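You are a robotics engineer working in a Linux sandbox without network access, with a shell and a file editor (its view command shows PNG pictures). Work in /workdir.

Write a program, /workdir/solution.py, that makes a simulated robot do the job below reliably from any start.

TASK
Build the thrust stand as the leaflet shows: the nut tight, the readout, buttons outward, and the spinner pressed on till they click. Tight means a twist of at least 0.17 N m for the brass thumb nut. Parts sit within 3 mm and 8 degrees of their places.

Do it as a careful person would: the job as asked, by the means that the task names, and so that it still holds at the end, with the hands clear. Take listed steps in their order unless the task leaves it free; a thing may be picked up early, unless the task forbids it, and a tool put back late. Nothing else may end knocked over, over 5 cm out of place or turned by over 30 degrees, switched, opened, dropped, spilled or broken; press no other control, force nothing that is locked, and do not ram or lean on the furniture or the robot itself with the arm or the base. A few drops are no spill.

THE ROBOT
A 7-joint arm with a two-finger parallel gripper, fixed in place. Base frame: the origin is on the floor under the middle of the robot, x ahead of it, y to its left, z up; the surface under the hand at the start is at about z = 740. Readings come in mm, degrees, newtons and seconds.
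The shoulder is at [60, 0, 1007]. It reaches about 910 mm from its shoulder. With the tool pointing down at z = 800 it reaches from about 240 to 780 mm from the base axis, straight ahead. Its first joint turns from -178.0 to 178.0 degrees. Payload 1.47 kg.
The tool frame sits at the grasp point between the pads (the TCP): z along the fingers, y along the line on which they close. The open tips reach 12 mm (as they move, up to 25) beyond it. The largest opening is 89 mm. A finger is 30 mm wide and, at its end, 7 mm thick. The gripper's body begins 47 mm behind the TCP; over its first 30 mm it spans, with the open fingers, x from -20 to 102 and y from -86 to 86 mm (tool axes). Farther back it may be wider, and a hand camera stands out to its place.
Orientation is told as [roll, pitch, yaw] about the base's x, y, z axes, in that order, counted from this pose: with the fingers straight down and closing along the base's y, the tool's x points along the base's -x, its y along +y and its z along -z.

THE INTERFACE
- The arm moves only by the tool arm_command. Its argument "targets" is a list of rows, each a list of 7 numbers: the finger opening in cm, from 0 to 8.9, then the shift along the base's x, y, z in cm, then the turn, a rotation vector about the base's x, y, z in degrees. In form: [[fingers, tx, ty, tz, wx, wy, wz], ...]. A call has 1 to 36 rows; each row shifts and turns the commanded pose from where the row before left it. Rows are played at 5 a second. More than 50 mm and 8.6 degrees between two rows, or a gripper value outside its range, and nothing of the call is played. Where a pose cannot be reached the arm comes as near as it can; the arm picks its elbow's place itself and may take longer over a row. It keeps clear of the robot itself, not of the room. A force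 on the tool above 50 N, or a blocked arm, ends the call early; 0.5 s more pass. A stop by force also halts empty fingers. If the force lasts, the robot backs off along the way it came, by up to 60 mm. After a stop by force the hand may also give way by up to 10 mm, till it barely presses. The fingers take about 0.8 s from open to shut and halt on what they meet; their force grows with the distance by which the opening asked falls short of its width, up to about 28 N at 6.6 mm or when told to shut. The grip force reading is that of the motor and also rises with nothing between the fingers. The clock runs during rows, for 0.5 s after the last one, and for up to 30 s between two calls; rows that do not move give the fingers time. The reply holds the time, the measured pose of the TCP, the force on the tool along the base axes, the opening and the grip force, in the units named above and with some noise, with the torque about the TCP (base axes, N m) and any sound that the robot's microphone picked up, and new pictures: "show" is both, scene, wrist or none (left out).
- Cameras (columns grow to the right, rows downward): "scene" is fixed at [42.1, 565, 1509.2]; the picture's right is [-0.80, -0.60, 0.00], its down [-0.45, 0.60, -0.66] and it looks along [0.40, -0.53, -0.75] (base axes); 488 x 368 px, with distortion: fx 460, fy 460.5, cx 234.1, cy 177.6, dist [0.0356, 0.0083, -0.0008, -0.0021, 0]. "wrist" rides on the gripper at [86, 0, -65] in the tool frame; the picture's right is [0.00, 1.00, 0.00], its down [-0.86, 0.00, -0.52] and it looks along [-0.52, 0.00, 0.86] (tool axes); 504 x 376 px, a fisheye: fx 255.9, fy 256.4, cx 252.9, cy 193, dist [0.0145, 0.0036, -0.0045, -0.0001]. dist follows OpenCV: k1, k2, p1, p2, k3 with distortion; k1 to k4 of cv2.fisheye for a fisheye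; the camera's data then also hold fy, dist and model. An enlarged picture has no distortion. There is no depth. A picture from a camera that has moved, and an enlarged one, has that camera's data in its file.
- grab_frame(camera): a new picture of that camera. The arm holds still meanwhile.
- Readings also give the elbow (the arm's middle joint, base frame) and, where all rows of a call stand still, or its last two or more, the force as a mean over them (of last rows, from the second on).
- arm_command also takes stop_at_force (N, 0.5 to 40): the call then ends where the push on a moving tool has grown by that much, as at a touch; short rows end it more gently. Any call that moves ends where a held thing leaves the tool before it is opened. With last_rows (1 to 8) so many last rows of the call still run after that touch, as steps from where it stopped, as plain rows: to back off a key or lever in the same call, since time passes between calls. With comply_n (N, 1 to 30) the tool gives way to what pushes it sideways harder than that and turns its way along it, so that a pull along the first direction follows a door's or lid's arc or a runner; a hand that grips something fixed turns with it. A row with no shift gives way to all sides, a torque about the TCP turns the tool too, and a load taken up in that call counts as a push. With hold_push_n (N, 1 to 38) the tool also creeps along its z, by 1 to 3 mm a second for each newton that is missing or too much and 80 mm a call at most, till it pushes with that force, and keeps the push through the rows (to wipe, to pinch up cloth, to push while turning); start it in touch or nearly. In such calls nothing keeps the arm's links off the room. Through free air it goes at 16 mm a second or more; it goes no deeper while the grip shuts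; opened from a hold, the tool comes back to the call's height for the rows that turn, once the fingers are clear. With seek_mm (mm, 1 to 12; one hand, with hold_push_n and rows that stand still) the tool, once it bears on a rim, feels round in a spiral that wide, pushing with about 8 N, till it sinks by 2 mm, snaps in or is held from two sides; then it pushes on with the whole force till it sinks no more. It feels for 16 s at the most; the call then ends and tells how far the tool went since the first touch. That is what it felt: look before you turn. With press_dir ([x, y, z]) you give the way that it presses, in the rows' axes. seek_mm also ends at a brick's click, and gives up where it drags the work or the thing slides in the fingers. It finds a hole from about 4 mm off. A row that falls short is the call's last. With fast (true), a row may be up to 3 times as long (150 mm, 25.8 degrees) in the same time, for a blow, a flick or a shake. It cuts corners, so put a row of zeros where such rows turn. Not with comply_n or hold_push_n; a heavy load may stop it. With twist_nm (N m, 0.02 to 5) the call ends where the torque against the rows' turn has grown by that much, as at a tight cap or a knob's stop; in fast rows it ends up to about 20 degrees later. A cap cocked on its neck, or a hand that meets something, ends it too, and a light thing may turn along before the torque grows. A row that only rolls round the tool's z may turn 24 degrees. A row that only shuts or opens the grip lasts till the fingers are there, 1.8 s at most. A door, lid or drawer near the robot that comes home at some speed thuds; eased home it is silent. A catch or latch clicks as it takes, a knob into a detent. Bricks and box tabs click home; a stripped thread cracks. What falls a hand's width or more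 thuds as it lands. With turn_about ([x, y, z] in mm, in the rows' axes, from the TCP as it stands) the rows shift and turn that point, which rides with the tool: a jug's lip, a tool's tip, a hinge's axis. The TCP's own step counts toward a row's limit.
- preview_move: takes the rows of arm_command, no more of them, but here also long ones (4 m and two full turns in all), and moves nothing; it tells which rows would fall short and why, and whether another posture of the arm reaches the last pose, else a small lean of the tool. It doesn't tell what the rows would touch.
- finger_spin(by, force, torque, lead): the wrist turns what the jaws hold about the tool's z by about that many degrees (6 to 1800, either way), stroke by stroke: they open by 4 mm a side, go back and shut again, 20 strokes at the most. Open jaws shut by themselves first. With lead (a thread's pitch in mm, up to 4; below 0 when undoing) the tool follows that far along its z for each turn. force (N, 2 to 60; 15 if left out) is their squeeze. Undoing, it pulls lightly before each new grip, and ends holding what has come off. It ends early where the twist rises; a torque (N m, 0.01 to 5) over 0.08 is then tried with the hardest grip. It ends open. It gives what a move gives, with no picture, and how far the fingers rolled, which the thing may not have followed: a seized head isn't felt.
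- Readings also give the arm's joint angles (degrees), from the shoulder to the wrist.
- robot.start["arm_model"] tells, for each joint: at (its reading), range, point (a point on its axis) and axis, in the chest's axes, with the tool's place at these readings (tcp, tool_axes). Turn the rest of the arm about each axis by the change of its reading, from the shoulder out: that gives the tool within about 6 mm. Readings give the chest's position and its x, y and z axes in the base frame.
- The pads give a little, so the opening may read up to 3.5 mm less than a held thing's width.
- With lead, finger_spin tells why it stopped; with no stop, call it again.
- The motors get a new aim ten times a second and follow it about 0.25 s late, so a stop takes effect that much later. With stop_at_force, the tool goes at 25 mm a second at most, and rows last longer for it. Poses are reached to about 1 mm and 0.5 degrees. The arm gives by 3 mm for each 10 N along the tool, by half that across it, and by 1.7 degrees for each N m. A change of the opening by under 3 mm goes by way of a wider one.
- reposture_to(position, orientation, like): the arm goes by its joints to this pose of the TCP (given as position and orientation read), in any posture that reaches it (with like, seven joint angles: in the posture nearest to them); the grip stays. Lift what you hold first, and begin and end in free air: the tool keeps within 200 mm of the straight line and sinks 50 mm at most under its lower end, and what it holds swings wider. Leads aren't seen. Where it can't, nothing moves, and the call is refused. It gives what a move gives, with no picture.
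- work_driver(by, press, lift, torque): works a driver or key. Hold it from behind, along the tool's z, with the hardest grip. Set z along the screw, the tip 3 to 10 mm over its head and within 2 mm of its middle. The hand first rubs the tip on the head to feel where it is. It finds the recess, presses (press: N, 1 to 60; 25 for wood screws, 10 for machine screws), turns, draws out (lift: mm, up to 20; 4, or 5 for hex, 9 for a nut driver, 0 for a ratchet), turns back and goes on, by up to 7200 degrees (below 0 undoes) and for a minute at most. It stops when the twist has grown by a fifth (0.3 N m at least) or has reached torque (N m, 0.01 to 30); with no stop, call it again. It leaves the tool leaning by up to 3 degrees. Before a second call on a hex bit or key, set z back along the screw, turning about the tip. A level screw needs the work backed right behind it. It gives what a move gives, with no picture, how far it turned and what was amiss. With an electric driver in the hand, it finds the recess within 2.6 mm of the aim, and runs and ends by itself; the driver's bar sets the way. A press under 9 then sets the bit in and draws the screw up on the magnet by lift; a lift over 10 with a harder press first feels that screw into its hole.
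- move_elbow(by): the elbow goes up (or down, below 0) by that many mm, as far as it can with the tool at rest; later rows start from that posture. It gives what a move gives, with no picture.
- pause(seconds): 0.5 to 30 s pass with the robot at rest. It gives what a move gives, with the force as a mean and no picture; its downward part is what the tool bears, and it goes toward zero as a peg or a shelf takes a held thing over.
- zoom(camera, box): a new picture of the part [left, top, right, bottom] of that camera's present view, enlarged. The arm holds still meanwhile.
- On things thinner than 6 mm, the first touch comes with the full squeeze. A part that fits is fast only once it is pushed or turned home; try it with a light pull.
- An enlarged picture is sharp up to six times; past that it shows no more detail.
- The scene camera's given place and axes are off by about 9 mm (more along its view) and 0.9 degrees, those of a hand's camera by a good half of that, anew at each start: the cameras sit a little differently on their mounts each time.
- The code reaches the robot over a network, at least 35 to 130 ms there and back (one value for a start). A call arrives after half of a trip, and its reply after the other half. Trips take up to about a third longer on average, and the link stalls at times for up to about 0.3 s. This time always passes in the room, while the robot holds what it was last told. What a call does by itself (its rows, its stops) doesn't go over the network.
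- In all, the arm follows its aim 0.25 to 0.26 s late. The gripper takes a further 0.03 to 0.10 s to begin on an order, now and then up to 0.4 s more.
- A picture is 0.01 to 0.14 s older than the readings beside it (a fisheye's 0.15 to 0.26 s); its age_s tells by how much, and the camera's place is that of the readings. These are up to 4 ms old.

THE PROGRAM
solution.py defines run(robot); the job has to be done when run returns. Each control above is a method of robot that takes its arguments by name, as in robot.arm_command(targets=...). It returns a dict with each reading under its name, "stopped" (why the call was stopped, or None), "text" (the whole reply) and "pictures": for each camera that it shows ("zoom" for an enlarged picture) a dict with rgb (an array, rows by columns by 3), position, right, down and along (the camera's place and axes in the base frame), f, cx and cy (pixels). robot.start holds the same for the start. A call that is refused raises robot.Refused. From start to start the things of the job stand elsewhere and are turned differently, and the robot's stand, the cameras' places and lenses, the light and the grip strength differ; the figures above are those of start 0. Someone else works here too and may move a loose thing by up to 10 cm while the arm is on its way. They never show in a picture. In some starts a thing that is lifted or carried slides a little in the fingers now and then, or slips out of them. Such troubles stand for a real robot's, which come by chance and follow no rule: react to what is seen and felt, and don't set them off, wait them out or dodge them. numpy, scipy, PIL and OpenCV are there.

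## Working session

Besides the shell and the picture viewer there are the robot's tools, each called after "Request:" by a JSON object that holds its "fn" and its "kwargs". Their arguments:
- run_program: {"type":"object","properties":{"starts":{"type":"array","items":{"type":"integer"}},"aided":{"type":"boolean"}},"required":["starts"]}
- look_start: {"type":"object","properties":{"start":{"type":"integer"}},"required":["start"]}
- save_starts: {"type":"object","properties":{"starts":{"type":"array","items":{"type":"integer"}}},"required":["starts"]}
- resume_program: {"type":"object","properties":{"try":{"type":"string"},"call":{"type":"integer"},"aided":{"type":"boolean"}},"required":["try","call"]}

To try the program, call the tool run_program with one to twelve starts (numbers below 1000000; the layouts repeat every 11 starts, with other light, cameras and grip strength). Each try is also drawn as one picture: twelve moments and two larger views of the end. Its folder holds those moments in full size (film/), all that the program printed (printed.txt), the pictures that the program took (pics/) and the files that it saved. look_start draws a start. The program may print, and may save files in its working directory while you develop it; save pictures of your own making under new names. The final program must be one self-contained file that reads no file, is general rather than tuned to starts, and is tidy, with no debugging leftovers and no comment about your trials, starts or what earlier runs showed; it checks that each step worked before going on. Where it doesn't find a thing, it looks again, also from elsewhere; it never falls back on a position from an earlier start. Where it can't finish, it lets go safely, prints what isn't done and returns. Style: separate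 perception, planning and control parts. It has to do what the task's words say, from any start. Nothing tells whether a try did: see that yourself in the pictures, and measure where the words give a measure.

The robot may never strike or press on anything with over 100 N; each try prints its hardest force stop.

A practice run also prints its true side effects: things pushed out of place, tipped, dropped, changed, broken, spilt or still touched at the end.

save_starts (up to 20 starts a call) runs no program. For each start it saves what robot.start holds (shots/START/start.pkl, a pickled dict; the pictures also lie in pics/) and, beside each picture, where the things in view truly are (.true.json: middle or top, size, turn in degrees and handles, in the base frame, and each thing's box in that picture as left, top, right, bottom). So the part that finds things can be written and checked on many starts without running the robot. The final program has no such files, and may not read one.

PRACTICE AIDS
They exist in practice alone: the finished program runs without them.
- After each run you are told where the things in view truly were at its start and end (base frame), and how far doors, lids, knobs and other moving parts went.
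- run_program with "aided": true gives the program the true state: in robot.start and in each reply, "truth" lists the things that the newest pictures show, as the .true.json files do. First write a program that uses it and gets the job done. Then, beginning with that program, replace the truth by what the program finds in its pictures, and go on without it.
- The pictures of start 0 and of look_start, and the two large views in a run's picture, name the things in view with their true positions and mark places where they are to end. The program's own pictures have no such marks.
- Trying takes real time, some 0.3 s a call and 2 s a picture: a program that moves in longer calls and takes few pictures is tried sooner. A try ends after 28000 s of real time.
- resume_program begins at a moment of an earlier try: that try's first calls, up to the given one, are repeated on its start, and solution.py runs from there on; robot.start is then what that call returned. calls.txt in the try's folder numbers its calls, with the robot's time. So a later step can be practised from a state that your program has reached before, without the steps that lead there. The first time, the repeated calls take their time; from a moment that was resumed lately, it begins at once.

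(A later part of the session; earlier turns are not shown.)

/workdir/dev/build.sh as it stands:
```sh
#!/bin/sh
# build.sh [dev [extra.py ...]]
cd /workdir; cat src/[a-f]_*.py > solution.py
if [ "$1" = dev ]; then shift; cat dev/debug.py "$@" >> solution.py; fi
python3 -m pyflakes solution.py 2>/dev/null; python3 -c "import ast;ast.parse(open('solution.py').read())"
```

```bash
cd /workdir; sh dev/build.sh dev dev/edge.py; cat src/a_head.py src/b_shape.py src/c_kit.py
```

```text
"""Builds the thrust stand of the leaflet with one arm and its wrist camera.

The file has four parts: models (the shapes of the kit, the room and the hand), perception (fits those
shapes to pictures), planning (grips, set-downs and clear ways) and control (motions, fitting, checks).
Lengths are in mm, angles in degrees and forces in N; a pose is a 4 x 4 matrix in the base frame.
"""
from collections import Counter
from contextlib import suppress
from dataclasses import dataclass, field
from functools import cache, lru_cache
from itertools import islice, product

import cv2
import numpy as np
from scipy.spatial import cKDTree
from scipy.spatial.transform import Rotation

# ======================================================================================================
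# Geometry
# ======================================================================================================

X, Y, Z = np.eye(3)
TOOL_DOWN = np.diag([-1.0, 1.0, -1.0])


def unit(v):
    v = np.asarray(v, float)
    return v / (np.linalg.norm(v, axis=-1, keepdims=True) + 1e-12)


def turn(vector):
    """The rotation matrix of a rotation vector in degrees."""
    return Rotation.from_rotvec(np.radians(vector)).as_matrix()


def turn_of(matrix):
    """The rotation vector, in degrees, of a rotation matrix."""
    return Rotation.from_matrix(matrix).as_rotvec(degrees=True)


def pose(rotation=np.eye(3), origin=(0, 0, 0)):
    result = np.eye(4)
    result[:3, :3], result[:3, 3] = rotation, origin
    return result


def inverse(frame):
    return pose(frame[:3, :3].T, -frame[:3, :3].T @ frame[:3, 3])


def apply(frame, points):
    return np.asarray(points, float) @ frame[:3, :3].T + frame[:3, 3]


def shifted(frame, offset):
    return pose(frame[:3, :3], frame[:3, 3] + offset)


def nudged(frame, step, pivot=(0, 0, 0)):
    """The frame after a shift step[:3] and a turn step[3:] about a pivot, all in its own axes."""
    rotation = turn(step[3:])
    return frame @ pose(rotation, step[:3] + pivot - rotation @ pivot)


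def angle_between(a, b):
    return float(np.degrees(np.arccos(np.clip(unit(a) @ unit(b), -1, 1))))


def aligning(a, b):
    """The smallest rotation that takes direction a to direction b."""
    axis = np.cross(a, b)
    if np.linalg.norm(axis) < 1e-9:
        axis = np.cross(a, X if abs(unit(a)[0]) < 0.9 else Y)
    return turn(unit(axis) * angle_between(a, b))


def heading(vector):
    return float(np.degrees(np.arctan2(vector[1], vector[0])))


def wrapped(angle):
    return (angle + 180.0) % 360.0 - 180.0


def facing(angle):
    return np.array([np.cos(np.radians(angle)), np.sin(np.radians(angle)), 0.0])


# ======================================================================================================
# Models
# ======================================================================================================

# The middle and the half width of each colour's hue, and its least saturation.
HUES = {"yellow": (45, 10, 0.35), "orange": (28, 10, 0.35), "red": (-2, 12, 0.35), "green": (105, 30, 0.35),
        "blue": (212, 18, 0.23)}
COLOURS = (*HUES, "black", "light")


def rectangle(x, y, length, width):
    return np.array([x, y]) + np.array([[1, -1], [1, 1], [-1, 1], [-1, -1]]) * [length / 2, width / 2]


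def circle(x, y, radius, count=16):
    angles = np.arange(count) * 2 * np.pi / count
    return np.array([x, y]) + radius * np.c_[np.cos(angles), np.sin(angles)]


def lifted(outline, z):
    return np.c_[outline, np.full(len(outline), z)]


def box_planes(middle, size):
    """A box as rows (normal, offset) of the planes that bound it."""
    return np.array([np.r_[side * axis, side * axis @ middle + axis @ size / 2]
                     for axis in (X, Y, Z) for side in (1, -1)])


class Shape:
    """A rigid thing as convex solids, with samples of its edges, curved faces and colours.

    Solids hide what is behind them; bulk only keeps the hand away.
    """

    def __init__(self, spacing):
        self.spacing = spacing
        self.solids, self.bulk, self.edges, self.curved, self.patches = [], [], [], [], []

    def _spread(self, a, b, spacing):
        count = max(1, int(round(np.linalg.norm(b - a) / spacing)))
        return a + (b - a) * ((np.arange(count) + 0.5) / count)[:, None]

    def edge(self, a, b, normal, other_normal):
        a, b = np.asarray(a, float), np.asarray(b, float)
        for point in self._spread(a, b, self.spacing):
            self.edges.append(np.r_[point, unit(b - a), normal, other_normal])

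    def mark(self, outline, normal, colour=None):
        """A closed outline drawn on a flat face."""
        normal = unit(normal)
        for a, b in zip(outline, np.roll(outline, -1, 0)):
            self.edge(a, b, normal, normal)
        if colour:
            middle = outline.mean(0)
            spots = middle + 0.45 * (outline[::max(1, len(outline) // 4)] - middle)
            self.paint(spots, normal, colour)

    def paint(self, points, normal, colour):
        for point in np.atleast_2d(points):
            self.patches.append(np.r_[point, normal, COLOURS.index(colour)])

    def box(self, x, y, length, width, low, high, colour=None, corner=0.0):
        """An upright box whose upright edges are rounded by corner."""
        corners = rectangle(x, y, length - 2 * corner, width - 2 * corner)
        normals = [X, Y, -X, -Y]
        for index, normal in enumerate(normals):
            ends = [np.r_[corners[(index + k) % 4], 0] + corner * normal for k in (0, 1)]
            self.edge(ends[0] + low * Z, ends[1] + low * Z, normal, -Z)
            self.edge(ends[0] + high * Z, ends[1] + high * Z, normal, Z)
            pivot = np.r_[corners[(index + 1) % 4], 0]
            if corner < 1.5:
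                following = normals[(index + 1) % 4]
                at = pivot + 0.8 * corner * (normal + following)
                self.edge(at + low * Z, at + high * Z, normal, following)
            else:
                for angle in np.arange(3, 90, 6) + 90 * index:
                    self._curved_line(pivot + corner * facing(angle) + low * Z, (high - low) * Z, facing(angle))
            if colour:
                for along, up in product((0.15, 0.85), (0.3, 0.7)):
                    spot = ends[0] + along * (ends[1] - ends[0]) + (low + up * (high - low)) * Z
                    self.paint(spot, normal, colour)
        planes = list(box_planes((x, y, (low + high) / 2), (length, width, high - low)))
        for index in range(4 if corner >= 1.5 else 0):
            normal = facing(45 + 90 * index)
            planes.append(np.r_[normal, normal[:2] @ corners[(index + 1) % 4] + corner])
        self.solids.append(np.array(planes))

    def _curved_line(self, start, run, normal):
        for point in self._spread(start, start + run, self.spacing):
            self.curved.append(np.r_[point, normal])

    def lathe(self, x, y, profile, colour=None, rims=(0, -1)):
        """A convex solid of revolution; profile lists (radius, height) upward, rims its visible rings."""
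        axis = np.array([x, y, 0.0])
        profile = np.array(profile, float)
        steps = np.diff(profile, axis=0)
        slopes = unit(np.c_[steps[:, 1], -steps[:, 0]])
        planes = [np.r_[Z, profile[-1, 1]], np.r_[-Z, -profile[0, 1]]]
        for (radius, z), step, slope in zip(profile, steps, slopes):
            for angle in range(0, 360, 6):
                out = facing(angle)
                start, normal = axis + radius * out + z * Z, slope[0] * out + slope[1] * Z
                run = step[0] * out + step[1] * Z
                self._curved_line(start, run, normal)
                if angle % 30 == 0:
                    planes.append(np.r_[normal, normal @ start])
                    if colour and np.linalg.norm(step) > 3:
                        self.paint(start + run / 2, normal, colour)
        self.solids.append(np.array(planes))
        beside = np.r_[[[0, -1]], slopes, [[0, 1]]]
        for index in np.array(rims, int) % len(profile):
            radius, z = profile[index]
            count = max(8, int(round(2 * np.pi * radius / self.spacing)))
            for angle in np.arange(count) * 360 / count:
                out = facing(angle)
                normals = [n[0] * out + n[1] * Z for n in beside[index:index + 2]]
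                self.edges.append(np.r_[axis + radius * out + z * Z, facing(angle + 90), normals[0], normals[1]])

    def done(self):
        self.edges = np.array(self.edges).reshape(-1, 12)
        self.curved = np.array(self.curved).reshape(-1, 6)
        self.patches = np.array(self.patches).reshape(-1, 7)
        self.points = np.r_[self.edges[:, :3], self.curved[::5, :3]]
        self.low, self.high = self.points.min(0), self.points.max(0)
        self.middle = (self.low + self.high) / 2
        self.radius = float(np.linalg.norm(self.points - self.middle, axis=1).max())
        self.planes = np.concatenate(self.solids + self.bulk)
        self.firsts = np.cumsum([0] + [len(planes) for planes in self.solids + self.bulk])[:-1]
        return self

    def distance(self, points):
        """A lower bound on the distance of points, in the shape's frame, from the shape."""
        return np.maximum.reduceat(self.planes[:, :3] @ np.transpose(points) - self.planes[:, 3:], self.firsts).min(0)

    def hides(self, eye, points):
        """Which points lie behind the shape as seen from eye, all in the shape's frame."""
        room = self.planes[:, 3] - 0.3 - self.planes[:, :3] @ eye
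        rate = self.planes[:, :3] @ (points - eye).T + 1e-9
        reach = room[:, None] / rate
        enter = np.maximum.reduceat(np.where(rate < 0, reach, 0), self.firsts)
        leave = np.minimum.reduceat(np.where(rate > 0, reach, 1), self.firsts)
        return (np.maximum(enter, 0) < np.minimum(leave, 1))[:len(self.solids)].any(0)

    def outline(self, eye, samples=None):
        """Points and directions of the edges and silhouettes that show from eye; samples thins them out."""
        edges, curved = self.edges, self.curved
        sight = unit(eye - edges[:, :3])
        edges = edges[np.maximum((sight * edges[:, 6:9]).sum(1), (sight * edges[:, 9:12]).sum(1)) > 0.1]
        sight = unit(eye - curved[:, :3])
        rim = np.abs((sight * curved[:, 3:6]).sum(1)) < 0.055
        points = np.r_[edges[:, :3], curved[rim, :3]]
        tangents = np.r_[edges[:, 3:6], unit(np.cross(curved[rim, 3:6], sight[rim]))]
        if samples and len(points) > samples:
            chosen = np.linspace(0, len(points) - 1, samples).astype(int)
            points, tangents = points[chosen], tangents[chosen]
        shown = ~self.hides(eye, points)
        return points[shown], tangents[shown]

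    def colours(self, eye):
        """Points and colour numbers of the patches that show from eye."""
        patches = self.patches[(unit(eye - self.patches[:, :3]) * self.patches[:, 3:6]).sum(1) > 0.3]
        patches = patches[~self.hides(eye, patches[:, :3])]
        return patches[:, :3], patches[:, 6].astype(int)


TABLE_HEIGHT = 740.0
BASE_THICKNESS = 15.2
BOARD_THICKNESS = 8.0
BOARD_SIZE = (520.0, 280.0)
LEAFLET_LEAN = 28.0
CLUTTER_HEIGHT = 50.0


def base_shape():
    shape = Shape(2.5)
    shape.box(0, 0, 169.0, 119.1, 0, 15.2, corner=3)
    shape.edges, shape.curved = [edge for edge in shape.edges if edge[2] > 1], []
    shape.paint([(x, y, 15.2) for x, y in product((-72, 50, 72), (-20, 10, 45))], Z, "blue")
    shape.box(-20, -34, 60.2, 38.1, 15.2, 17.1)
    shape.paint([(x, y, 17.1) for x, y in product((-44, -20, 4), (-46, -22))], Z, "black")
    shape.box(-32, 22, 39.7, 25.7, 15.2, 27.8, corner=1)
    shape.edges = [edge for edge in shape.edges if edge[11] >= 0]
    shape.paint([(x, y, 27.8) for x, y in product((-47, -30), (14, 30))], Z, "light")
    for x in (-38, -2):
        shape.lathe(x, -34, [(2, 17.1), (2, 25.5), (1.25, 26.8)], rims=(-1,))
    shape.curved = []
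    shape.lathe(-40, 22, [(3, 27.8), (3, 60), (2.1, 61)])
    shape.lathe(-21, 22, [(2, 27.8), (2, 35), (1.2, 36.3)], rims=(-1,))
    shape.lathe(24, 22, [(4.4, 23), (4, 27.1)], rims=(-1,))
    return shape.done()


def readout_shape():
    shape = Shape(1.5)
    shape.box(0, 0, 60.1, 38.1, 0, 20, "yellow", corner=3)
    shape.mark(lifted(rectangle(0, 5, 48, 18), 20.3), Z)
    shape.paint([(-18, 5, 20.3), (-10, 9, 20.3), (-10, 1, 20.3)], Z, "light")
    shape.paint([(x, y, 20) for x, y in product((-26.5, 0, 26.5), (-14, 16.5))], Z, "yellow")
    shape.paint([(x, y, 0) for x, y in product((-25, -10, 10, 25), (-11, 5, 11))], -Z, "yellow")
    shape.mark(lifted(circle(-14, -11, 3.9), 20.5), Z, "red")
    shape.mark(lifted(circle(14, -11, 3.9), 20.5), Z, "black")
    return shape.done()


def cell_shape():
    shape = Shape(1.5)
    shape.box(0, 0, 86, 22, 0, 20, corner=0.3)
    shape.box(32, 0, 10, 10, 20, 30.2)
    shape.mark(lifted(rectangle(7, 0, 21.6, 19), 20.8), Z, "light")
    for (x, radius), (z, normal) in product(((-32, 3.3), (-13, 2.35)), ((20, Z), (0, -Z))):
        shape.mark(lifted(circle(x, 0, radius, 12), z), normal)
    for side in (1, -1):
        for x in (1, 13):
            disc = circle(x, 10, 5.5)
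            shape.mark(np.c_[disc[:, 0], np.full(len(disc), 11 * side), disc[:, 1]], side * Y, "black")
    return shape.done()


def nut_shape():
    shape = Shape(1.5)
    shape.lathe(0, 0, [(11.8, 4), (11.8, 14.3), (11.5, 15)], "yellow")
    shape.lathe(0, 0, [(7, 0), (7, 4)], rims=(0,))
    for z, normal in ((15, Z), (0, -Z)):
        shape.mark(lifted(circle(0, 0, 3.2), z), normal)
    for z, normal in ((15, Z), (4, -Z)):
        shape.paint(lifted(circle(0, 0, 9, 8), z), normal, "yellow")
    return shape.done()


def post_shape():
    shape = Shape(1.5)
    shape.box(0, 0, 21.9, 21.9, 0, 60, "red", corner=0.5)
    shape.box(0, 0, 10, 10, 60, 69)
    shape.mark(lifted(rectangle(0, 0, 10.7, 10.7), 0), -Z)
    for z, normal in ((60, Z), (0, -Z)):
        shape.paint(lifted(rectangle(0, 0, 16, 16), z), normal, "red")
    return shape.done()


def motor_shape():
    shape = Shape(1.5)
    shape.box(0, 0, 30, 30, 0, 13.7, "black")
    shape.lathe(0, 0, [(14, 18), (14, 32), (14, 34.5), (12.9, 37.1)], rims=(1, -1))
    shape.lathe(0, 0, [(2.5, 37.1), (2.5, 54.8), (1.6, 56)], rims=(-1,))
    for angle in range(0, 360, 90):
        shape.mark(lifted(circle(*(9.6 * facing(angle + 45))[:2], 2.35, 10), 37.3), Z)
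        shape.paint(9 * facing(angle) + 37.1 * Z, Z, "orange")
    for angle in range(0, 360, 30):
        shape.paint(14 * facing(angle) + 34 * Z, facing(angle), "orange")
    return shape.done()


def propeller_shape():
    shape = Shape(2.0)
    shape.lathe(0, 0, [(7.4, 0), (7.4, 10)], "green")
    shape.mark(lifted(circle(0, 0, 2.75), 10), Z)
    chords = np.array([(7, 3.6), (15, 5.3), (25, 7.7), (35, 8.3), (45, 7.8), (55, 5.9), (63, 2.4)])
    for blade in (1, -1):
        for side in (1, -1):
            line = np.c_[blade * chords[:, 0], blade * side * chords[:, 1], 5.1 + 0.35 * side * chords[:, 1]]
            for a, b in zip(line, line[1:]):
                shape.edge(a, b, *unit(0.3 * blade * side * Y + [Z, -Z]))
        shape.paint([(blade * x, 0, 5.1) for x in (18, 30, 42, 54)], Z, "green")
    shape.bulk += [box_planes((x, 0, 5.1), (45, 17, 6)) for x in (-41, 41)] + [box_planes((0, 0, 5.1), (40, 12, 5))]
    return shape.done()


def spinner_shape():
    shape = Shape(1.0)
    heights = np.linspace(0, 0.99, 12) ** 0.7
    dome = [(10 * np.sqrt(1 - h * h), 9 + 16 * h) for h in heights]
    shape.lathe(0, 0, [(9.8, 0), (10, 7.9)] + dome, "light", rims=(0, 1))
    shape.paint(lifted(circle(0, 0, 4, 4), 23.5), Z, "light")
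    shape.mark(lifted(circle(0, 0, 2.7), 0), -Z)
    return shape.done()


def peg_shape():
    """The peg that holds the propeller ready, with its origin under the propeller's hub."""
    shape = Shape(2.0)
    shape.lathe(0, 0, [(4.5, -4), (4.5, 0)])
    shape.lathe(0, 0, [(2, 0), (2, 10)])
    return shape.done()


def board_shape():
    """The work board, with its origin in the middle of its top."""
    shape = Shape(8.0)
    shape.box(0, 0, *BOARD_SIZE, -BOARD_THICKNESS, 0)
    return shape.done()


def leaflet_shape():
    """The leaning leaflet, with its origin on the table under the middle of its front edge."""
    shape = Shape(6.0)
    face = pose(turn(X * (90 - LEAFLET_LEAN)), (0, 0, 1))
    normal = face[:3, 2]
    shape.mark(apply(face, lifted(rectangle(0, 148.5, 420, 297), 0)), normal)
    shape.mark(apply(face, lifted(rectangle(0, 139, 400, 260), 0)), normal)
    shape.mark(apply(face, lifted(rectangle(100, 46, 98, 68), 0)), normal)
    lines = [(-200, 96, 200, 96), (-200, 183, 200, 183), (0, 9, 0, 269), (-100, 96, -100, 269), (100, 96, 100, 269)]
    for x0, y0, x1, y1 in lines:
        shape.edge(*apply(face, [(x0, y0, 0), (x1, y1, 0)]), normal, normal)
    shape.paint(apply(face, [(x, y, 0) for x, y in product((-180, -30, 25, 175), (30, 70))]), normal, "light")
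    shape.paint(apply(face, [(x, y, 0) for x, y in product((58, 142), (18, 74))]), normal, "blue")
    planes = box_planes((0, 97, 132), (420, 194, 266))
    shape.solids.append(np.r_[planes, [np.r_[normal, normal @ face[:3, 3]]]])
    return shape.done()


@dataclass(frozen=True, eq=False)
class Hold:
    """Two faces of a part that the pads can take.

    It has their normal, their distance, a spot between them, and how far past that the fingertips reach.
    """
    axis: np.ndarray
    width: float
    spot: tuple
    depth: float
    cost: float = 0.0


@dataclass(frozen=True, eq=False)
class Part:
    """A part of the kit. Its frame has the origin in the middle of its foot, and z up as fitted.

    Its seat is at place in the frame of parent, or of the base. It goes on from entry above that and slides
    down to snug above it; from there it is pressed or screwed home, as fixing says. turns is how many ways
    round it fits, 0 for any. rests are the directions that can be on top when it lies loose, and stands those
    on which it may be put down, from as high as fall where the fingers meet the ground first. core is the
    height of the middle of a body that looks alike upside down.
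    """
    name: str
    shape: Shape
    colour: str
    parent: object
    place: tuple
    entry: float
    turns: int
    rests: tuple
    stands: tuple
    holds: tuple
    fixing: str = ""
    snug: float = 0.0
    fall: float = 0.0
    core: float = None


def round_holds(width, spot, depth, cost=0.0):
    return tuple(Hold(facing(angle), width, spot, depth, cost) for angle in range(0, 180, 30))


BASE, PEG, BOARD, LEAFLET = base_shape(), peg_shape(), board_shape(), leaflet_shape()
READOUT = Part("readout", readout_shape(), "yellow", None, (-20, -34, 17.5), entry=9.5, turns=1,
               rests=(Z, Y, -Y, X, -X, -Z), stands=(Z, Y, -Y), fixing="click", snug=5.0, core=10.0,
               holds=(Hold(Y, 38, (0, 0, 11), 6), Hold(X, 60, (0, 0, 11), 6, 10), Hold(Z, 20, (0, 12, 10), 5, 20)))
CELL = Part("load cell", cell_shape(), "", None, (-8, 22, 28), entry=33, turns=1,
            rests=(Z, Y, -Y, -Z, X, -X), stands=(Z, Y, -Y, X, -X), core=10.0,
            holds=(Hold(Y, 22, (-24, 0, 11), 6), Hold(Y, 22, (-14, 0, 11), 6, 5), Hold(Y, 22, (0, 0, 11), 6, 10),
                   Hold(Y, 22, (20, 0, 11), 6, 25), Hold(X, 86, (0, 0, 10), 6, 30), Hold(Z, 20, (-24, 0, 10), 6, 20)))
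NUT = Part("thumb nut", nut_shape(), "yellow", None, (-40, 22, 48), entry=13, turns=0,
           rests=(Z, -Z, X), stands=(Z, X), fixing="screw", snug=6.0, fall=15.0, core=9.5,
           holds=round_holds(24, (0, 0, 9), 5) + (Hold(Z, 15, (0, 0, 7.5), 6, 20),))
POST = Part("motor post", post_shape(), "red", CELL, (32, 0, 20), entry=11, turns=4,
            rests=(Z, X), stands=(Z,), core=30.0,
            holds=tuple(Hold(axis, 22, (0, 0, z), 10, cost) for axis in (X, Y) for z, cost in ((45, 0), (28, 8))))
MOTOR = Part("motor", motor_shape(), "orange", POST, (0, 0, 60), entry=10, turns=4,
             rests=(Z, X), stands=(Z,),
             holds=(Hold(X, 30, (0, 0, 8), 4.5), Hold(Y, 30, (0, 0, 8), 4.5)) + round_holds(28, (0, 0, 27), 7, 12))
PROPELLER = Part("propeller", propeller_shape(), "green", MOTOR, (0, 0, 37.7), entry=18.5, turns=2,
                 rests=(Z, Y, unit(Z + Y), unit(Z - Y)), stands=(Z,), holds=(Hold(Y, 14.8, (0, 0, 6), 4),))
SPINNER = Part("spinner", spinner_shape(), "white", MOTOR, (0, 0, 48.2), entry=8, turns=0,
               rests=(Z, unit(X - 0.25 * Z)), stands=(Z,), fixing="click", snug=1.5, fall=13.5,
               holds=round_holds(20, (0, 0, 7), 4.5))
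STEPS = (READOUT, CELL, NUT, POST, MOTOR, PROPELLER, SPINNER)
BEARS_ON = {NUT: CELL, SPINNER: PROPELLER}
BLADE_GRIP, BLADE_WIDTH = 37.0, 16.5
SLIDING_FORCE = 9.0
CLICK_FORCE = 27.0
NUT_PITCH = 1.0
NUT_TORQUE = 0.26

MAX_OPENING = 89.0
CAMERA_TILT = 31.15
CAMERA_IN_TOOL = pose(turn(-Y * CAMERA_TILT) @ turn(Z * 90), (86.3, 0, -64.45))


def tip_reach(opening):
    """How far the fingertips reach beyond the TCP; the fingers swing on links 55 mm long."""
    return 12 + np.sqrt(55 ** 2 - (opening / 2 - 9) ** 2) - 42.04


def finger_boxes(opening):
    """The fingers as (middle, size) boxes in the tool's frame."""
    tip = tip_reach(opening)
    sections = [(30, 0, 7, tip - 6, tip), (30, 0, 14, tip - 28, tip - 6), (38, 1, 24, tip - 48, tip - 28),
                (40, 4, 42, -47, tip - 48)]
    return [((0, side * (opening / 2 + (inner + outer) / 2), (back + front) / 2), (width, outer - inner, front - back))
            for width, inner, outer, back, front in sections for side in (1, -1)]


@cache
def fingers_shape(opening):
    """The fingers, a little enlarged, as something that hides what lies behind it."""
    shape = Shape(50.0)
    for (x, y, z), (length, width, height) in finger_boxes(opening):
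        shape.box(x, y, length + 2, width + 2, z - height / 2 - 1, z + height / 2 + 1)
    return shape.done()


BODY_BOXES = [((0, 0, -74), (40, 172, 54)), ((0, 0, -114), (80, 120, 74)), ((83, 0, -74), (42, 40, 54)),
              ((65, 0, -120), (60, 40, 60))]
LINK_RADIUS = 62.0


def box_surface(middle, size, spacing):
    lines = [np.linspace(-0.5, 0.5, 1 + int(np.ceil(length / spacing))) for length in size]
    points = np.array(list(product(*lines)))
    return middle + size * points[np.abs(points).max(1) == 0.5]


@cache
def hand_points(opening):
    """Points on the hand in the tool's frame, and the room that each of them needs."""
    fingers = finger_boxes(opening)
    groups = [(fingers[:4], 5, 0.0), (fingers[4:], 10, 2.0), (BODY_BOXES, 18, 4.0)]
    sets = [(box_surface(middle, np.array(size), spacing), room) for boxes, spacing, room in groups
            for middle, size in boxes]
    return np.concatenate([points for points, _ in sets]), np.concatenate([[room] * len(p) for p, room in sets])
```

```bash
cd /workdir; cat src/e_plan.py
```

```text
# ======================================================================================================
# Planning
# ======================================================================================================

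STANDOFF = 55.0
SHORT_STANDOFF = 35.0
LIFT = 45.0
RAKE_STROKE = 40.0
RAKE_GAP = 5.0
TOPPLING_HEIGHT = 11.5
STRAIGHTEST_ELBOW = 45.0
SIGHT = turn(-Y * (CAMERA_TILT - 6)) @ Z


class Chain:
    """The arm's joints and links, from the model that the robot gives."""

    def __init__(self, start):
        model = start["arm_model"]
        chest = pose(np.transpose(start["chest axes"]), start["chest position"])
        self.at, self.limits = np.array(model["at"]), np.array(model["range"])
        self.points, self.axes = apply(chest, model["point"]), unit(model["axis"]) @ chest[:3, :3].T
        self.tool = chest @ pose(np.transpose(model["tool_axes"]), model["tcp"])
        self.shoulder = self.points[0]
        stretched = np.where(np.arange(7) == 3, STRAIGHTEST_ELBOW, self.at)
        self.span = np.linalg.norm(self.forward(stretched)[1][5] - self.shoulder)
        wrist = apply(inverse(self.tool), self.points[5])
        self.wrist_back, self.wrist_aside = -wrist[2], np.linalg.norm(wrist[:2])

    def forward(self, angles):
        """The tool's pose, and a point and the direction of each joint's axis."""
        frame, points, axes = np.eye(4), [], []
        for point, axis, rotation in zip(self.points, self.axes, turn(self.axes * (angles - self.at)[:, None])):
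            points.append(frame[:3, :3] @ point + frame[:3, 3])
            axes.append(frame[:3, :3] @ axis)
            frame = turned_about(np.eye(4), points[-1], frame[:3, :3] @ rotation @ frame[:3, :3].T) @ frame
        return frame @ self.tool, np.array(points), np.array(axes)

    def azimuth(self, point):
        return heading(point - self.shoulder)

    def yaw_of(self, tool, last_joint=0.0):
        """The tool's turn about the vertical, counted on past a full turn as the last joint allows."""
        yaw = turn_of(aligning(tool[:3, 2], -Z) @ tool[:3, :3] @ TOOL_DOWN)[2]
        middle = self.azimuth(tool[:3, 3]) - 180 - last_joint
        return middle + wrapped(yaw - middle)

    def spans(self, tools):
        """Whether the arm is long enough for a pose, or for each of many."""
        axis = tools[..., :3, 2]
        offset = tools[..., :3, 3] - self.wrist_back * axis - self.shoulder
        aside = np.linalg.norm(np.cross(offset, axis), axis=-1) - self.wrist_aside
        return np.hypot((offset * axis).sum(-1), aside) < self.span

    def solve(self, tool, angles=None):
        """Joint angles that reach a pose with the elbow high and some room left at every joint, or None."""
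        if not self.spans(tool):
            return None
        if angles is None:
            azimuth = self.azimuth(tool[:3, 3])
            angles = np.array([azimuth, 15, 0, 100, 0, 50, azimuth - self.yaw_of(tool) - 180])
        for _ in range(30):
            frame, points, axes = self.forward(angles)
            error = np.r_[tool[:3, 3] - frame[:3, 3], 4 * turn_of(tool[:3, :3] @ frame[:3, :3].T)]
            if np.linalg.norm(error) < 1.5:
                inside = (angles > self.limits[:, 0] + 8) & (angles < self.limits[:, 1] - 8)
                easy = angles[3] > STRAIGHTEST_ELBOW and abs(angles[2]) < 30
                return angles if inside.all() and easy else None
            rates = np.r_[np.radians(np.cross(axes, frame[:3, 3] - points)).T, 4 * axes.T]
            reluctance = np.diag([0.02, 0.02, 1.0, 0.02, 0.05, 0.02, 0.02])
            step = np.linalg.solve(rates.T @ rates + reluctance, rates.T @ error - 0.03 * np.eye(7)[2] * angles[2])
            angles = angles + step / max(1, np.abs(step).max() / 25)
        return None

    def links(self, angles):
        """The middles of balls that cover the forearm and the wrist."""
        frame, points, _ = self.forward(angles)
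        corners = [points[3], points[5], apply(frame, -245 * Z), apply(frame, -170 * Z)]
        return np.concatenate([np.linspace(a, b, count) for a, b, count in zip(corners, corners[1:], (7, 2, 2))])

    def way(self, start, goal, fractions, last_joint=0.0):
        """Poses along the straight way from start to goal, turning the way round that the last joint can go."""
        ends = [np.r_[frame[:3, 3], turn_of(aligning(-Z, frame[:3, 2])), self.yaw_of(frame, joint)]
                for frame, joint in ((start, last_joint), (goal, 0.0))]
        if abs(wrapped(ends[1][6] - ends[0][6])) < 3 and abs(last_joint) > 120:
            ends[1][6] = ends[0][6] + wrapped(ends[1][6] - ends[0][6])
        states = ends[0] + np.outer(fractions, ends[1] - ends[0])
        return [pose(turn(state[3:6]) @ turn(Z * state[6]) @ TOOL_DOWN, state[:3]) for state in states]

    def effort(self, start, goal, last_joint=0.0):
        """How far, in mm, and by how many degrees the tool has to go from start to goal."""
        poses = self.way(start, goal, np.linspace(0, 1, 5), last_joint)
        degrees = sum(np.linalg.norm(turn_of(b[:3, :3] @ a[:3, :3].T)) for a, b in zip(poses, poses[1:]))
        return float(np.linalg.norm(goal[:3, 3] - start[:3, 3])), float(degrees)


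@dataclass
class Load:
    """A part in the fingers, with its pose in the tool's frame."""
    part: Part
    frame: np.ndarray
    width: float


@dataclass
class Move:
    """A way to take a part: the tool's pose in the part's frame, and where the part is to go."""
    grip: np.ndarray
    width: float
    opening: float
    goal: np.ndarray
    fits: bool


class Grips:
    """All the ways to hold a part: the tool's poses in its frame, with their widths and costs."""

    def __init__(self, part):
        tools, widths, costs = [], [], []
        for hold, side in product(part.holds, (1, -1)):
            y = side * hold.axis
            for z in turn(np.outer(np.arange(0, 360, 7.5), y)) @ (X if abs(y[2]) > 0.5 else -Z):
                x = np.cross(y, z)
                for aside, deeper in product((0, 6, -6, 10, -10), (0, 4, -1.5)):
                    origin = hold.spot - z * (tip_reach(hold.width) - hold.depth - deeper) - x * aside
                    tools.append(pose(np.c_[x, y, z], origin))
                    widths.append(hold.width)
                    costs.append(hold.cost + 0.2 * aside ** 2 + (6 if deeper else 0))
        self.part, self.tools, self.widths, self.costs = part, np.array(tools), np.array(widths), np.array(costs)

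    def tilts(self, up):
        """The tool's angles from the vertical when the part's direction up is on top."""
        return np.degrees(np.arccos(np.clip(-self.tools[:, :3, 2] @ up, -1, 1)))

    def over_ground(self, up):
        """How far the hand's lowest corners stay over a flat surface under the part."""
        heights = np.zeros(len(self.tools))
        for width in np.unique(self.widths):
            these = self.widths == width
            corners = np.concatenate([box_surface(middle, np.array(size), 1e3)
                                      for middle, size in finger_boxes(width) + BODY_BOXES])
            heights[these] = (up @ self.tools[these, :3, :3] @ corners.T).min(1) + self.tools[these, :3, 3] @ up
        return heights - (self.part.shape.points @ up).min()

    def takes(self, up):
        """Which grips can take the part from a flat surface."""
        return (self.tilts(up) < 68) & (self.over_ground(up) > 0.5)

    def leaves(self, up):
        """Which grips can leave the part on a flat surface."""
        return (self.tilts(up) < 68) & (self.over_ground(up) > 0.5 - self.part.fall)

    def uprighting(self, up):
        """The best few (grip, width) that can take a lying part and leave it upright."""
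        order = np.argsort(self.costs + 0.01 * (self.tilts(up) ** 2 + self.tilts(Z) ** 2))
        chosen = order[(self.takes(up) & self.leaves(Z) & (up[2] < 0.9))[order]][:12]
        return list(zip(self.tools[chosen], self.widths[chosen]))

    def turns_needed(self, up):
        """How many times the part has to be put down before it stands upright, 3 for more than twice."""
        if up[2] > 0.9:
            return 0
        after = [stand for stand in self.part.stands if (self.takes(up) & self.leaves(stand)).any()]
        if any(stand[2] > 0.9 for stand in after):
            return 1
        return 2 if any((self.takes(stand) & self.leaves(Z)).any() for stand in after) else 3


grips_of = cache(Grips)


def drawn_back(tool, distance):
    return tool @ pose(origin=-Z * distance)


def times_tried(tools, tried):
    """How many of the poses tried are much like a tool pose, or like each of many."""
    return sum(np.abs(tools - other)[..., :3, :].max(-2) @ (3, 3, 3, 0.1) < 1.5 for other in tried)


class Planner:
    """Chooses poses and ways that the arm can reach without touching what the scene holds."""

    def __init__(self, chain, scene):
        self.chain, self.scene = chain, scene

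    def _hand(self, tool, opening, load=None):
        points, radii = hand_points(round(opening))
        if load:
            held = apply(load.frame, load.part.shape.points[::3])
            points, radii = np.r_[points, held], np.r_[radii, np.zeros(len(held))]
        return apply(tool, points), radii

    def clearance(self, tools, opening, skip=None, load=None, least=-np.inf):
        """The least room around the hand and the arm along poses; it stops counting once that is under least."""
        room = min(self.scene.clearance(*self._hand(tools[0], opening, load), skip), FAR)
        angles = None
        for index, tool in enumerate(tools):
            if index:
                room = min(room, self.scene.clearance(*self._hand(tool, opening, load), skip))
            if room < least:
                break
            angles = self.chain.solve(tool, angles)
            if angles is None:
                return -np.inf
            room = min(room, self.scene.clearance(self.chain.links(angles), LINK_RADIUS, skip))
        return room

    def raised(self, tool, opening, load, extra):
        """The pose over tool that keeps the headroom, drawn toward the arm as far as its reach needs."""
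        lowest = self._hand(tool, opening, load)[0][:, 2].min()
        headroom = CARRY_HEADROOM if load else self.scene.headroom
        tool = shifted(tool, Z * max(0.0, self.scene.table + headroom + extra - lowest))
        inward = -facing(self.chain.azimuth(tool[:3, 3]))
        for pull in range(0, 200, 25):
            if self.chain.solve(shifted(tool, pull * inward)) is not None:
                return shifted(tool, pull * inward)
        return tool

    def crossings(self, first, last, opening, load, last_joint):
        """The corners of ways across from over one pose to over another, the lowest and most direct first.

        A held part is kept low till it is near its goal.
        """
        for inward, extra in product((False, True), (0, 25, 50, 80, 130, 190)):
            start, end = (self.raised(tool, opening, load, extra) for tool in (first, last))
            length = 1 + np.linalg.norm((end - start)[:2, 3])
            if inward:
                middle = self.chain.way(start, end, [0.5], last_joint)[0]
                line = self.chain.shoulder + np.outer(range(430, 700, 10), facing(self.chain.azimuth(middle[:3, 3])))
                middle[:2, 3] = line[np.argmin(self.scene.off_board(line).clip(0)) if load else 0, :2]
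                yield [start, self.raised(middle, opening, load, extra), end]
                continue
            for ahead in ((130, 90), (190, 150)) if load and end[2, 3] > start[2, 3] + 15 else ():
                foot, top = self.chain.way(start, end, (1 - np.divide(ahead, length)).clip(0), last_joint)
                foot[2, 3], top[2, 3] = start[2, 3], end[2, 3]
                yield [start, foot, top, end]
            yield [start, end]

    def route(self, start, goal, opening, load, last_joint):
        """The corners of a clear way from start to goal, or None.

        Where there is no room straight above, it leaves and arrives along the fingers.
        """
        skip = load.part if load else None
        need = min(8.0, *(self.scene.clearance(*self._hand(tool, opening, load), skip) - 1 for tool in (start, goal)))
        for backs in ((0, 0), (70, 0), (0, 70), (70, 70)):
            first, last = drawn_back(start, backs[0]), drawn_back(goal, backs[1])
            for across in self.crossings(first, last, opening, load, last_joint):
                corners = [first, *across, last] + [goal] * (backs[1] > 0)
                legs = zip([start] + corners, corners, [last_joint] * 3 + [0.0] * len(corners))
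                needs = [need] * 2 + [14.0] * (len(across) - 1) + [need] * 2
                if all(self._leg_is_clear(*leg, opening, load, least) for leg, least in zip(legs, needs)):
                    return corners
        return None

    def _leg_is_clear(self, start, goal, last_joint, opening, load, need):
        length, degrees = self.chain.effort(start, goal, last_joint)
        if length + degrees < 1:
            return True
        count = 2 + int(length / 25 + degrees / 12)
        tools = self.chain.way(start, goal, np.arange(1, count + 1) / count, last_joint)
        skip = load.part if load else None
        if abs(last_joint) > 140:
            awkward = [tool for tool in tools[:-1] if self.chain.solve(tool) is None]
            if any(self.scene.clearance(*self._hand(tool, opening, load), skip) < need for tool in awkward):
                return False
            tools = tools[len(awkward):]
        return self.clearance(tools, opening, skip, load, need) >= need

    def viewpoints(self, point, distance, cost_of, part=None):
        """Tool poses that show a point, or a part there; the cheapest by cost_of(tool, roll, pitch) first."""
        wanted, options = point + grid(10, 10), []
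        if part:
            wanted = apply(self.scene.places[part], part.shape.points[::len(part.shape.points) // 25])
        for roll, pitch, farther in product(range(20, 341, 20), (25, 12, 0, -12, -25), (0, 50, 110)):
            rotation = turn(Z * (self.chain.azimuth(point) - roll)) @ turn(Y * pitch) @ TOOL_DOWN
            tool = pose(rotation, point - rotation @ ((distance + farther) * SIGHT + CAMERA_IN_TOOL[:3, 3]))
            hidden = 1 - unhidden((tool @ CAMERA_IN_TOOL)[:3, 3], wanted, self.scene.things(part)).mean()
            if hidden < 0.7:
                options.append((-cost_of(tool, roll, pitch) - 2 * farther - 250 * hidden, tool))
        for _, tool in ranked(options):
            height = self._hand(tool, MAX_OPENING)[0][:, 2].min() - self.scene.table
            if height > self.scene.headroom - 10 and self.clearance([tool], MAX_OPENING, least=16) >= 16:
                yield tool

    def opening_for(self, part, grip, width, need):
        """The opening with which the hand gets to a grip, and lifts the part, with need to spare, or None."""
        tool, closed = self.scene.places[part] @ grip, round(width + 1)
        if (self.clearance([shifted(tool, Z * up) for up in (0, LIFT / 2, LIFT)], closed, part, least=need) < need
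                or part.shape.distance(apply(grip, hand_points(closed)[0])).min() < 0):
            return None
        approach = [drawn_back(tool, back) for back in (0, 15, 32, STANDOFF)]
        for opening in np.minimum(width + np.array([18, 13, 9, 6]), MAX_OPENING):
            if opening - width >= min(2 * need, MAX_OPENING - width):
                if self.clearance(approach, opening, part, least=need) >= need:
                    return float(opening)
        return None

    def can_leave(self, part, goal, grip, width, need):
        """Whether the hand can bring a part down to goal, open, and draw back."""
        tool = goal @ grip
        opening = min(width + 10, MAX_OPENING)
        back = [drawn_back(tool, distance) for distance in (0, 25, STANDOFF)]
        return all(self.clearance(tools, wide, part, least=need) >= need
                   for tools, wide in ((back, opening), ([tool, shifted(tool, Z * (LIFT + part.entry))], width)))

    def seat_for(self, part, grip, width, near, need=2.5):
        """The seat that the hand can serve with a grip with the least turn from the pose near, or None."""
        def cost(seat):
            yaw = self.chain.yaw_of(seat @ grip)
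            return abs(yaw - self.chain.yaw_of(near)) + 1.5 * abs(self.chain.azimuth(seat[:3, 3]) - yaw - 180)

        seats = sorted(self.scene.seats(part), key=cost)
        return next((seat for seat in seats if self.can_leave(part, seat, grip, width, need)), None)

    def free_spots(self, part, near):
        """Places on the board, in easy reach, with the most room around them."""
        spots = []
        for spot in apply(self.scene.board, grid(240, 20)):
            reach = np.linalg.norm((spot - self.chain.shoulder)[:2])
            if self.scene.off_board(spot) < -part.shape.radius and 300 < reach < 660:
                room = min(shape.distance(apply(inverse(frame), [spot + 10 * Z]))[0]
                           for shape, frame in self.scene.things(part))
                if room > part.shape.radius + 12:
                    spots.append((min(room, 100) - 0.1 * abs(reach - 540) - 0.05 * np.linalg.norm(spot - near), spot))
        chosen = []
        for _, spot in ranked(spots):
            if len(chosen) < 3 and all(np.linalg.norm(spot - other) > 80 for other in chosen):
                chosen.append(spot)
        return chosen

    def stand_for(self, part, up, grip, width, spots, need=2.5):
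        """A pose on one of spots, with the direction up on top, at which a grip can leave a part, or None.

        The grips that can set the part upright from there have to be in reach.
        """
        onward = grips_of(part).uprighting(up)
        for spot, swing in product(spots, (0, 30, -30, 60, -60, 90, -90, 135, -135, 180)):
            tool = resting(part.shape, up, 0, spot) @ grip
            leaning = angle_between(tool[:3, 2], -Z) > 5
            yaw = self.chain.azimuth(spot) + swing - heading(tool[:3, 2] if leaning else tool[:3, 0])
            short = spot[2] + 0.5 - self._hand(tool, width)[0][:, 2].min()
            rest = resting(part.shape, up, yaw, spot)
            goal = shifted(rest, Z * np.clip(short, 0, part.fall))
            rooms = (self.clearance([rest @ other], wide + 10, part, least=need) for other, wide in onward)
            if self.can_leave(part, goal, grip, width, need) and (not onward or any(room >= need for room in rooms)):
                return goal
        return None

    def next_move(self, part, failed, is_due=True):
        """The next move that brings a part nearer to its seat, or None; failed lists tool poses to avoid.

        A part that is not due, or cannot be taken from straight above, is put down where, and as, it can be.
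        It is fitted with a slanting hand only where that has not helped.
        """
        frame, grips = self.scene.places[part], grips_of(part)
        up, spots = frame[2, :3], self.free_spots(part, frame[:3, 3])
        failures = times_tried(frame @ grips.tools, failed)
        costs = grips.costs + 0.01 * grips.tilts(up) ** 2 + 60 * failures
        usable, slant = grips.takes(up) & self.chain.spans(frame @ grips.tools) & (failures < 2), grips.tilts(Z)
        turns = grips.turns_needed(rest_of(part, frame))
        stands = sorted(part.stands + (rest_of(part, frame),) * (turns > 0), key=grips.turns_needed)
        plans = [(None, usable & is_due & (slant < 1))]
        plans += [(stand, usable & grips.leaves(stand)) for stand in stands if grips.turns_needed(stand) <= turns]
        handy = any(np.linalg.norm((spot - self.scene.middle(part))[:2]) < 30 for spot in spots)
        rank = 1 + sum(grips.turns_needed(stand) < turns for stand in stands) if handy else len(plans)
        plans.insert(rank, (None, usable & is_due & (slant >= 1) & (slant < 95)))
        opening_of = cache(lambda index, need: self.opening_for(part, grips.tools[index], grips.widths[index], need))
        for (stand, allowed), need in product(plans, (5.0, 2.5)):
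            falls = 0 if stand is None else (-grips.over_ground(stand)).clip(0)
            order = np.argsort(costs + 0.01 * grips.tilts(Z if stand is None else stand) ** 2 + 5 * falls)
            for index in order[allowed[order]][:400 if need > 3 else None]:
                grip, width = grips.tools[index], grips.widths[index]
                if opening := opening_of(index, need):
                    goal = (self.seat_for(part, grip, width, frame @ grip) if stand is None
                            else self.stand_for(part, stand, grip, width, spots))
                    if goal is not None and self.can_carry(part, grip, width, goal):
                        return Move(grip, width, opening, goal, stand is None)
        return None

    def can_carry(self, part, grip, width, goal):
        """Whether there is a clear way for a part, once lifted, to over its goal."""
        start, end = shifted(self.scene.places[part], Z * LIFT) @ grip, shifted(goal, Z * (part.entry + 20)) @ grip
        return self.route(start, end, width, Load(part, inverse(grip), width), 0.0) is not None

    def ways_out(self, part):
        """The level directions in which a part can slide freely, first those that give it room or tip it flat."""
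        frame, shape = self.scene.places[part], part.shape
        points, middle = apply(frame, shape.points[::2]) + 1.5 * Z, self.scene.middle(part)
        lengthwise = frame[:3, np.argmax(shape.high - shape.low)]
        options = []
        for way in (facing(heading(lengthwise) + angle) for angle in range(0, 360, 15)):
            ahead = middle + np.outer((0, 1, 2.5), RAKE_STROKE * way)
            gain = sum(other.distance(apply(inverse(place), ahead)).clip(0, 70) @ (-2, 1, 1)
                       for other, place in self.scene.things(part))
            gain += 500 * max(0.0, abs(way @ frame[:3, 2]) - 0.8) * self.scene.is_on_edge(part)
            jam = min(0, *(self.scene.clearance(points + RAKE_STROKE * way * k / 3, skip=part) for k in (1, 2, 3)))
            if gain > 0 and jam > -4 and self.scene.off_board(ahead[1]) < max(10, self.scene.off_board(middle)):
                options.append((gain + 15 * jam, way))
        return [way for _, way in ranked(options)]

    def stances_behind(self, part, way, lean):
        """The tool poses of one lean with the shut fingertips just behind a part that is to be pushed one way."""
        frame, middle = self.scene.places[part], self.scene.middle(part)
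        points = apply(frame, part.shape.points) - middle
        tips = np.concatenate([box_surface(at, np.array(size), 4) for at, size in finger_boxes(0)[:4]])
        across, backs = np.cross(Z, way), np.outer(np.arange(0, part.shape.radius + 39, 3), way)
        rises = [rise for rise in (3, 8, BASE_THICKNESS + 1.3) if rise < np.ptp(points[:, 2]) - 3]
        rises = [TOPPLING_HEIGHT] if self.scene.is_on_edge(part) else rises
        asides = [0, 4, -4] + [side * aside for aside in np.arange(30, (points @ across).max(), 12) for side in (1, -1)]
        for toward, spin in product(range(0, 360, 30) if lean else [0], (0, 90, 180, 270)):
            yaw = heading(way) + toward
            rotation = turn(facing(yaw + 90) * lean) @ turn(Z * (yaw + spin)) @ TOOL_DOWN
            offsets = tips @ rotation.T
            over = middle + np.r_[-rotation[:2, 2] * tip_reach(0), points[:, 2].min() - offsets[:, 2].min()]
            if self.clearance([pose(rotation, over + 20 * Z)], 0, part, least=0) < 0:
                continue
            for rise, aside in product(rises, asides):
                origins = over + rise * Z + aside * across - backs
                gaps = part.shape.distance(apply(inverse(frame), (origins[:, None] + offsets).reshape(-1, 3)))
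                gaps = gaps.reshape(len(origins), -1).min(1)
                if gaps.min() < -1 and gaps[-1] > RAKE_GAP:
                    yield pose(rotation, origins[np.flatnonzero(gaps <= RAKE_GAP)[-1] + 1])

    def rake_for(self, part, failed):
        """The ends of a level stroke of the shut fingers that pushes a hemmed-in part into the open, or None."""
        ways, least, best = self.ways_out(part), 1.2, None
        for chosen, lean in product((ways[:6], ways[6:]), (0, 20, 35, 50)):
            for way, start in ((way, start) for way in chosen for start in self.stances_behind(part, way, lean)):
                stroke = [shifted(start, way * (RAKE_STROKE + RAKE_GAP) * share) for share in np.linspace(0, 1, 7)]
                room = self.clearance([drawn_back(start, SHORT_STANDOFF * k / 2) for k in (0, 1, 2)], 0, least=least)
                if room > least and not times_tried(start, failed):
                    tools = stroke + [drawn_back(stroke[-1], SHORT_STANDOFF)]
                    room = min(room, self.clearance(tools, 0, part, least=least))
                    least, best = (room, (start, stroke[-1])) if room > least else (least, best)
                    if least > 3:
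                        return best
        return best

    def swing_for(self, near):
        """The poses by which fingers astride one blade turn the propeller into line, or None."""
        frame = self.scene.places[PROPELLER]
        seat = self.scene.nearest_seat(PROPELLER, frame)
        twist = wrapped(heading(frame[:3, 0]) - heading(seat[:3, 0]))
        options = []
        for blade, flip in product((1, -1), (0, 180)):
            end = seat @ pose(turn(Z * flip) @ TOOL_DOWN, (blade * BLADE_GRIP, 0, tip_reach(BLADE_WIDTH) - 2))
            angles = np.linspace(twist, 0, 2 + int(abs(twist) / 10))
            tools = [turned_about(end, seat[:3, 3], turn(Z * angle)) for angle in angles]
            yaws = [self.chain.yaw_of(tool) for tool in (near, tools[0], tools[-1])]
            if abs(yaws[2] - yaws[1]) < 100 and self.clearance(tools, BLADE_WIDTH + 10, PROPELLER, least=2) >= 2:
                options.append((-abs(yaws[1] - yaws[0]), tools))
        return ranked(options)[0][1] if options else None
```

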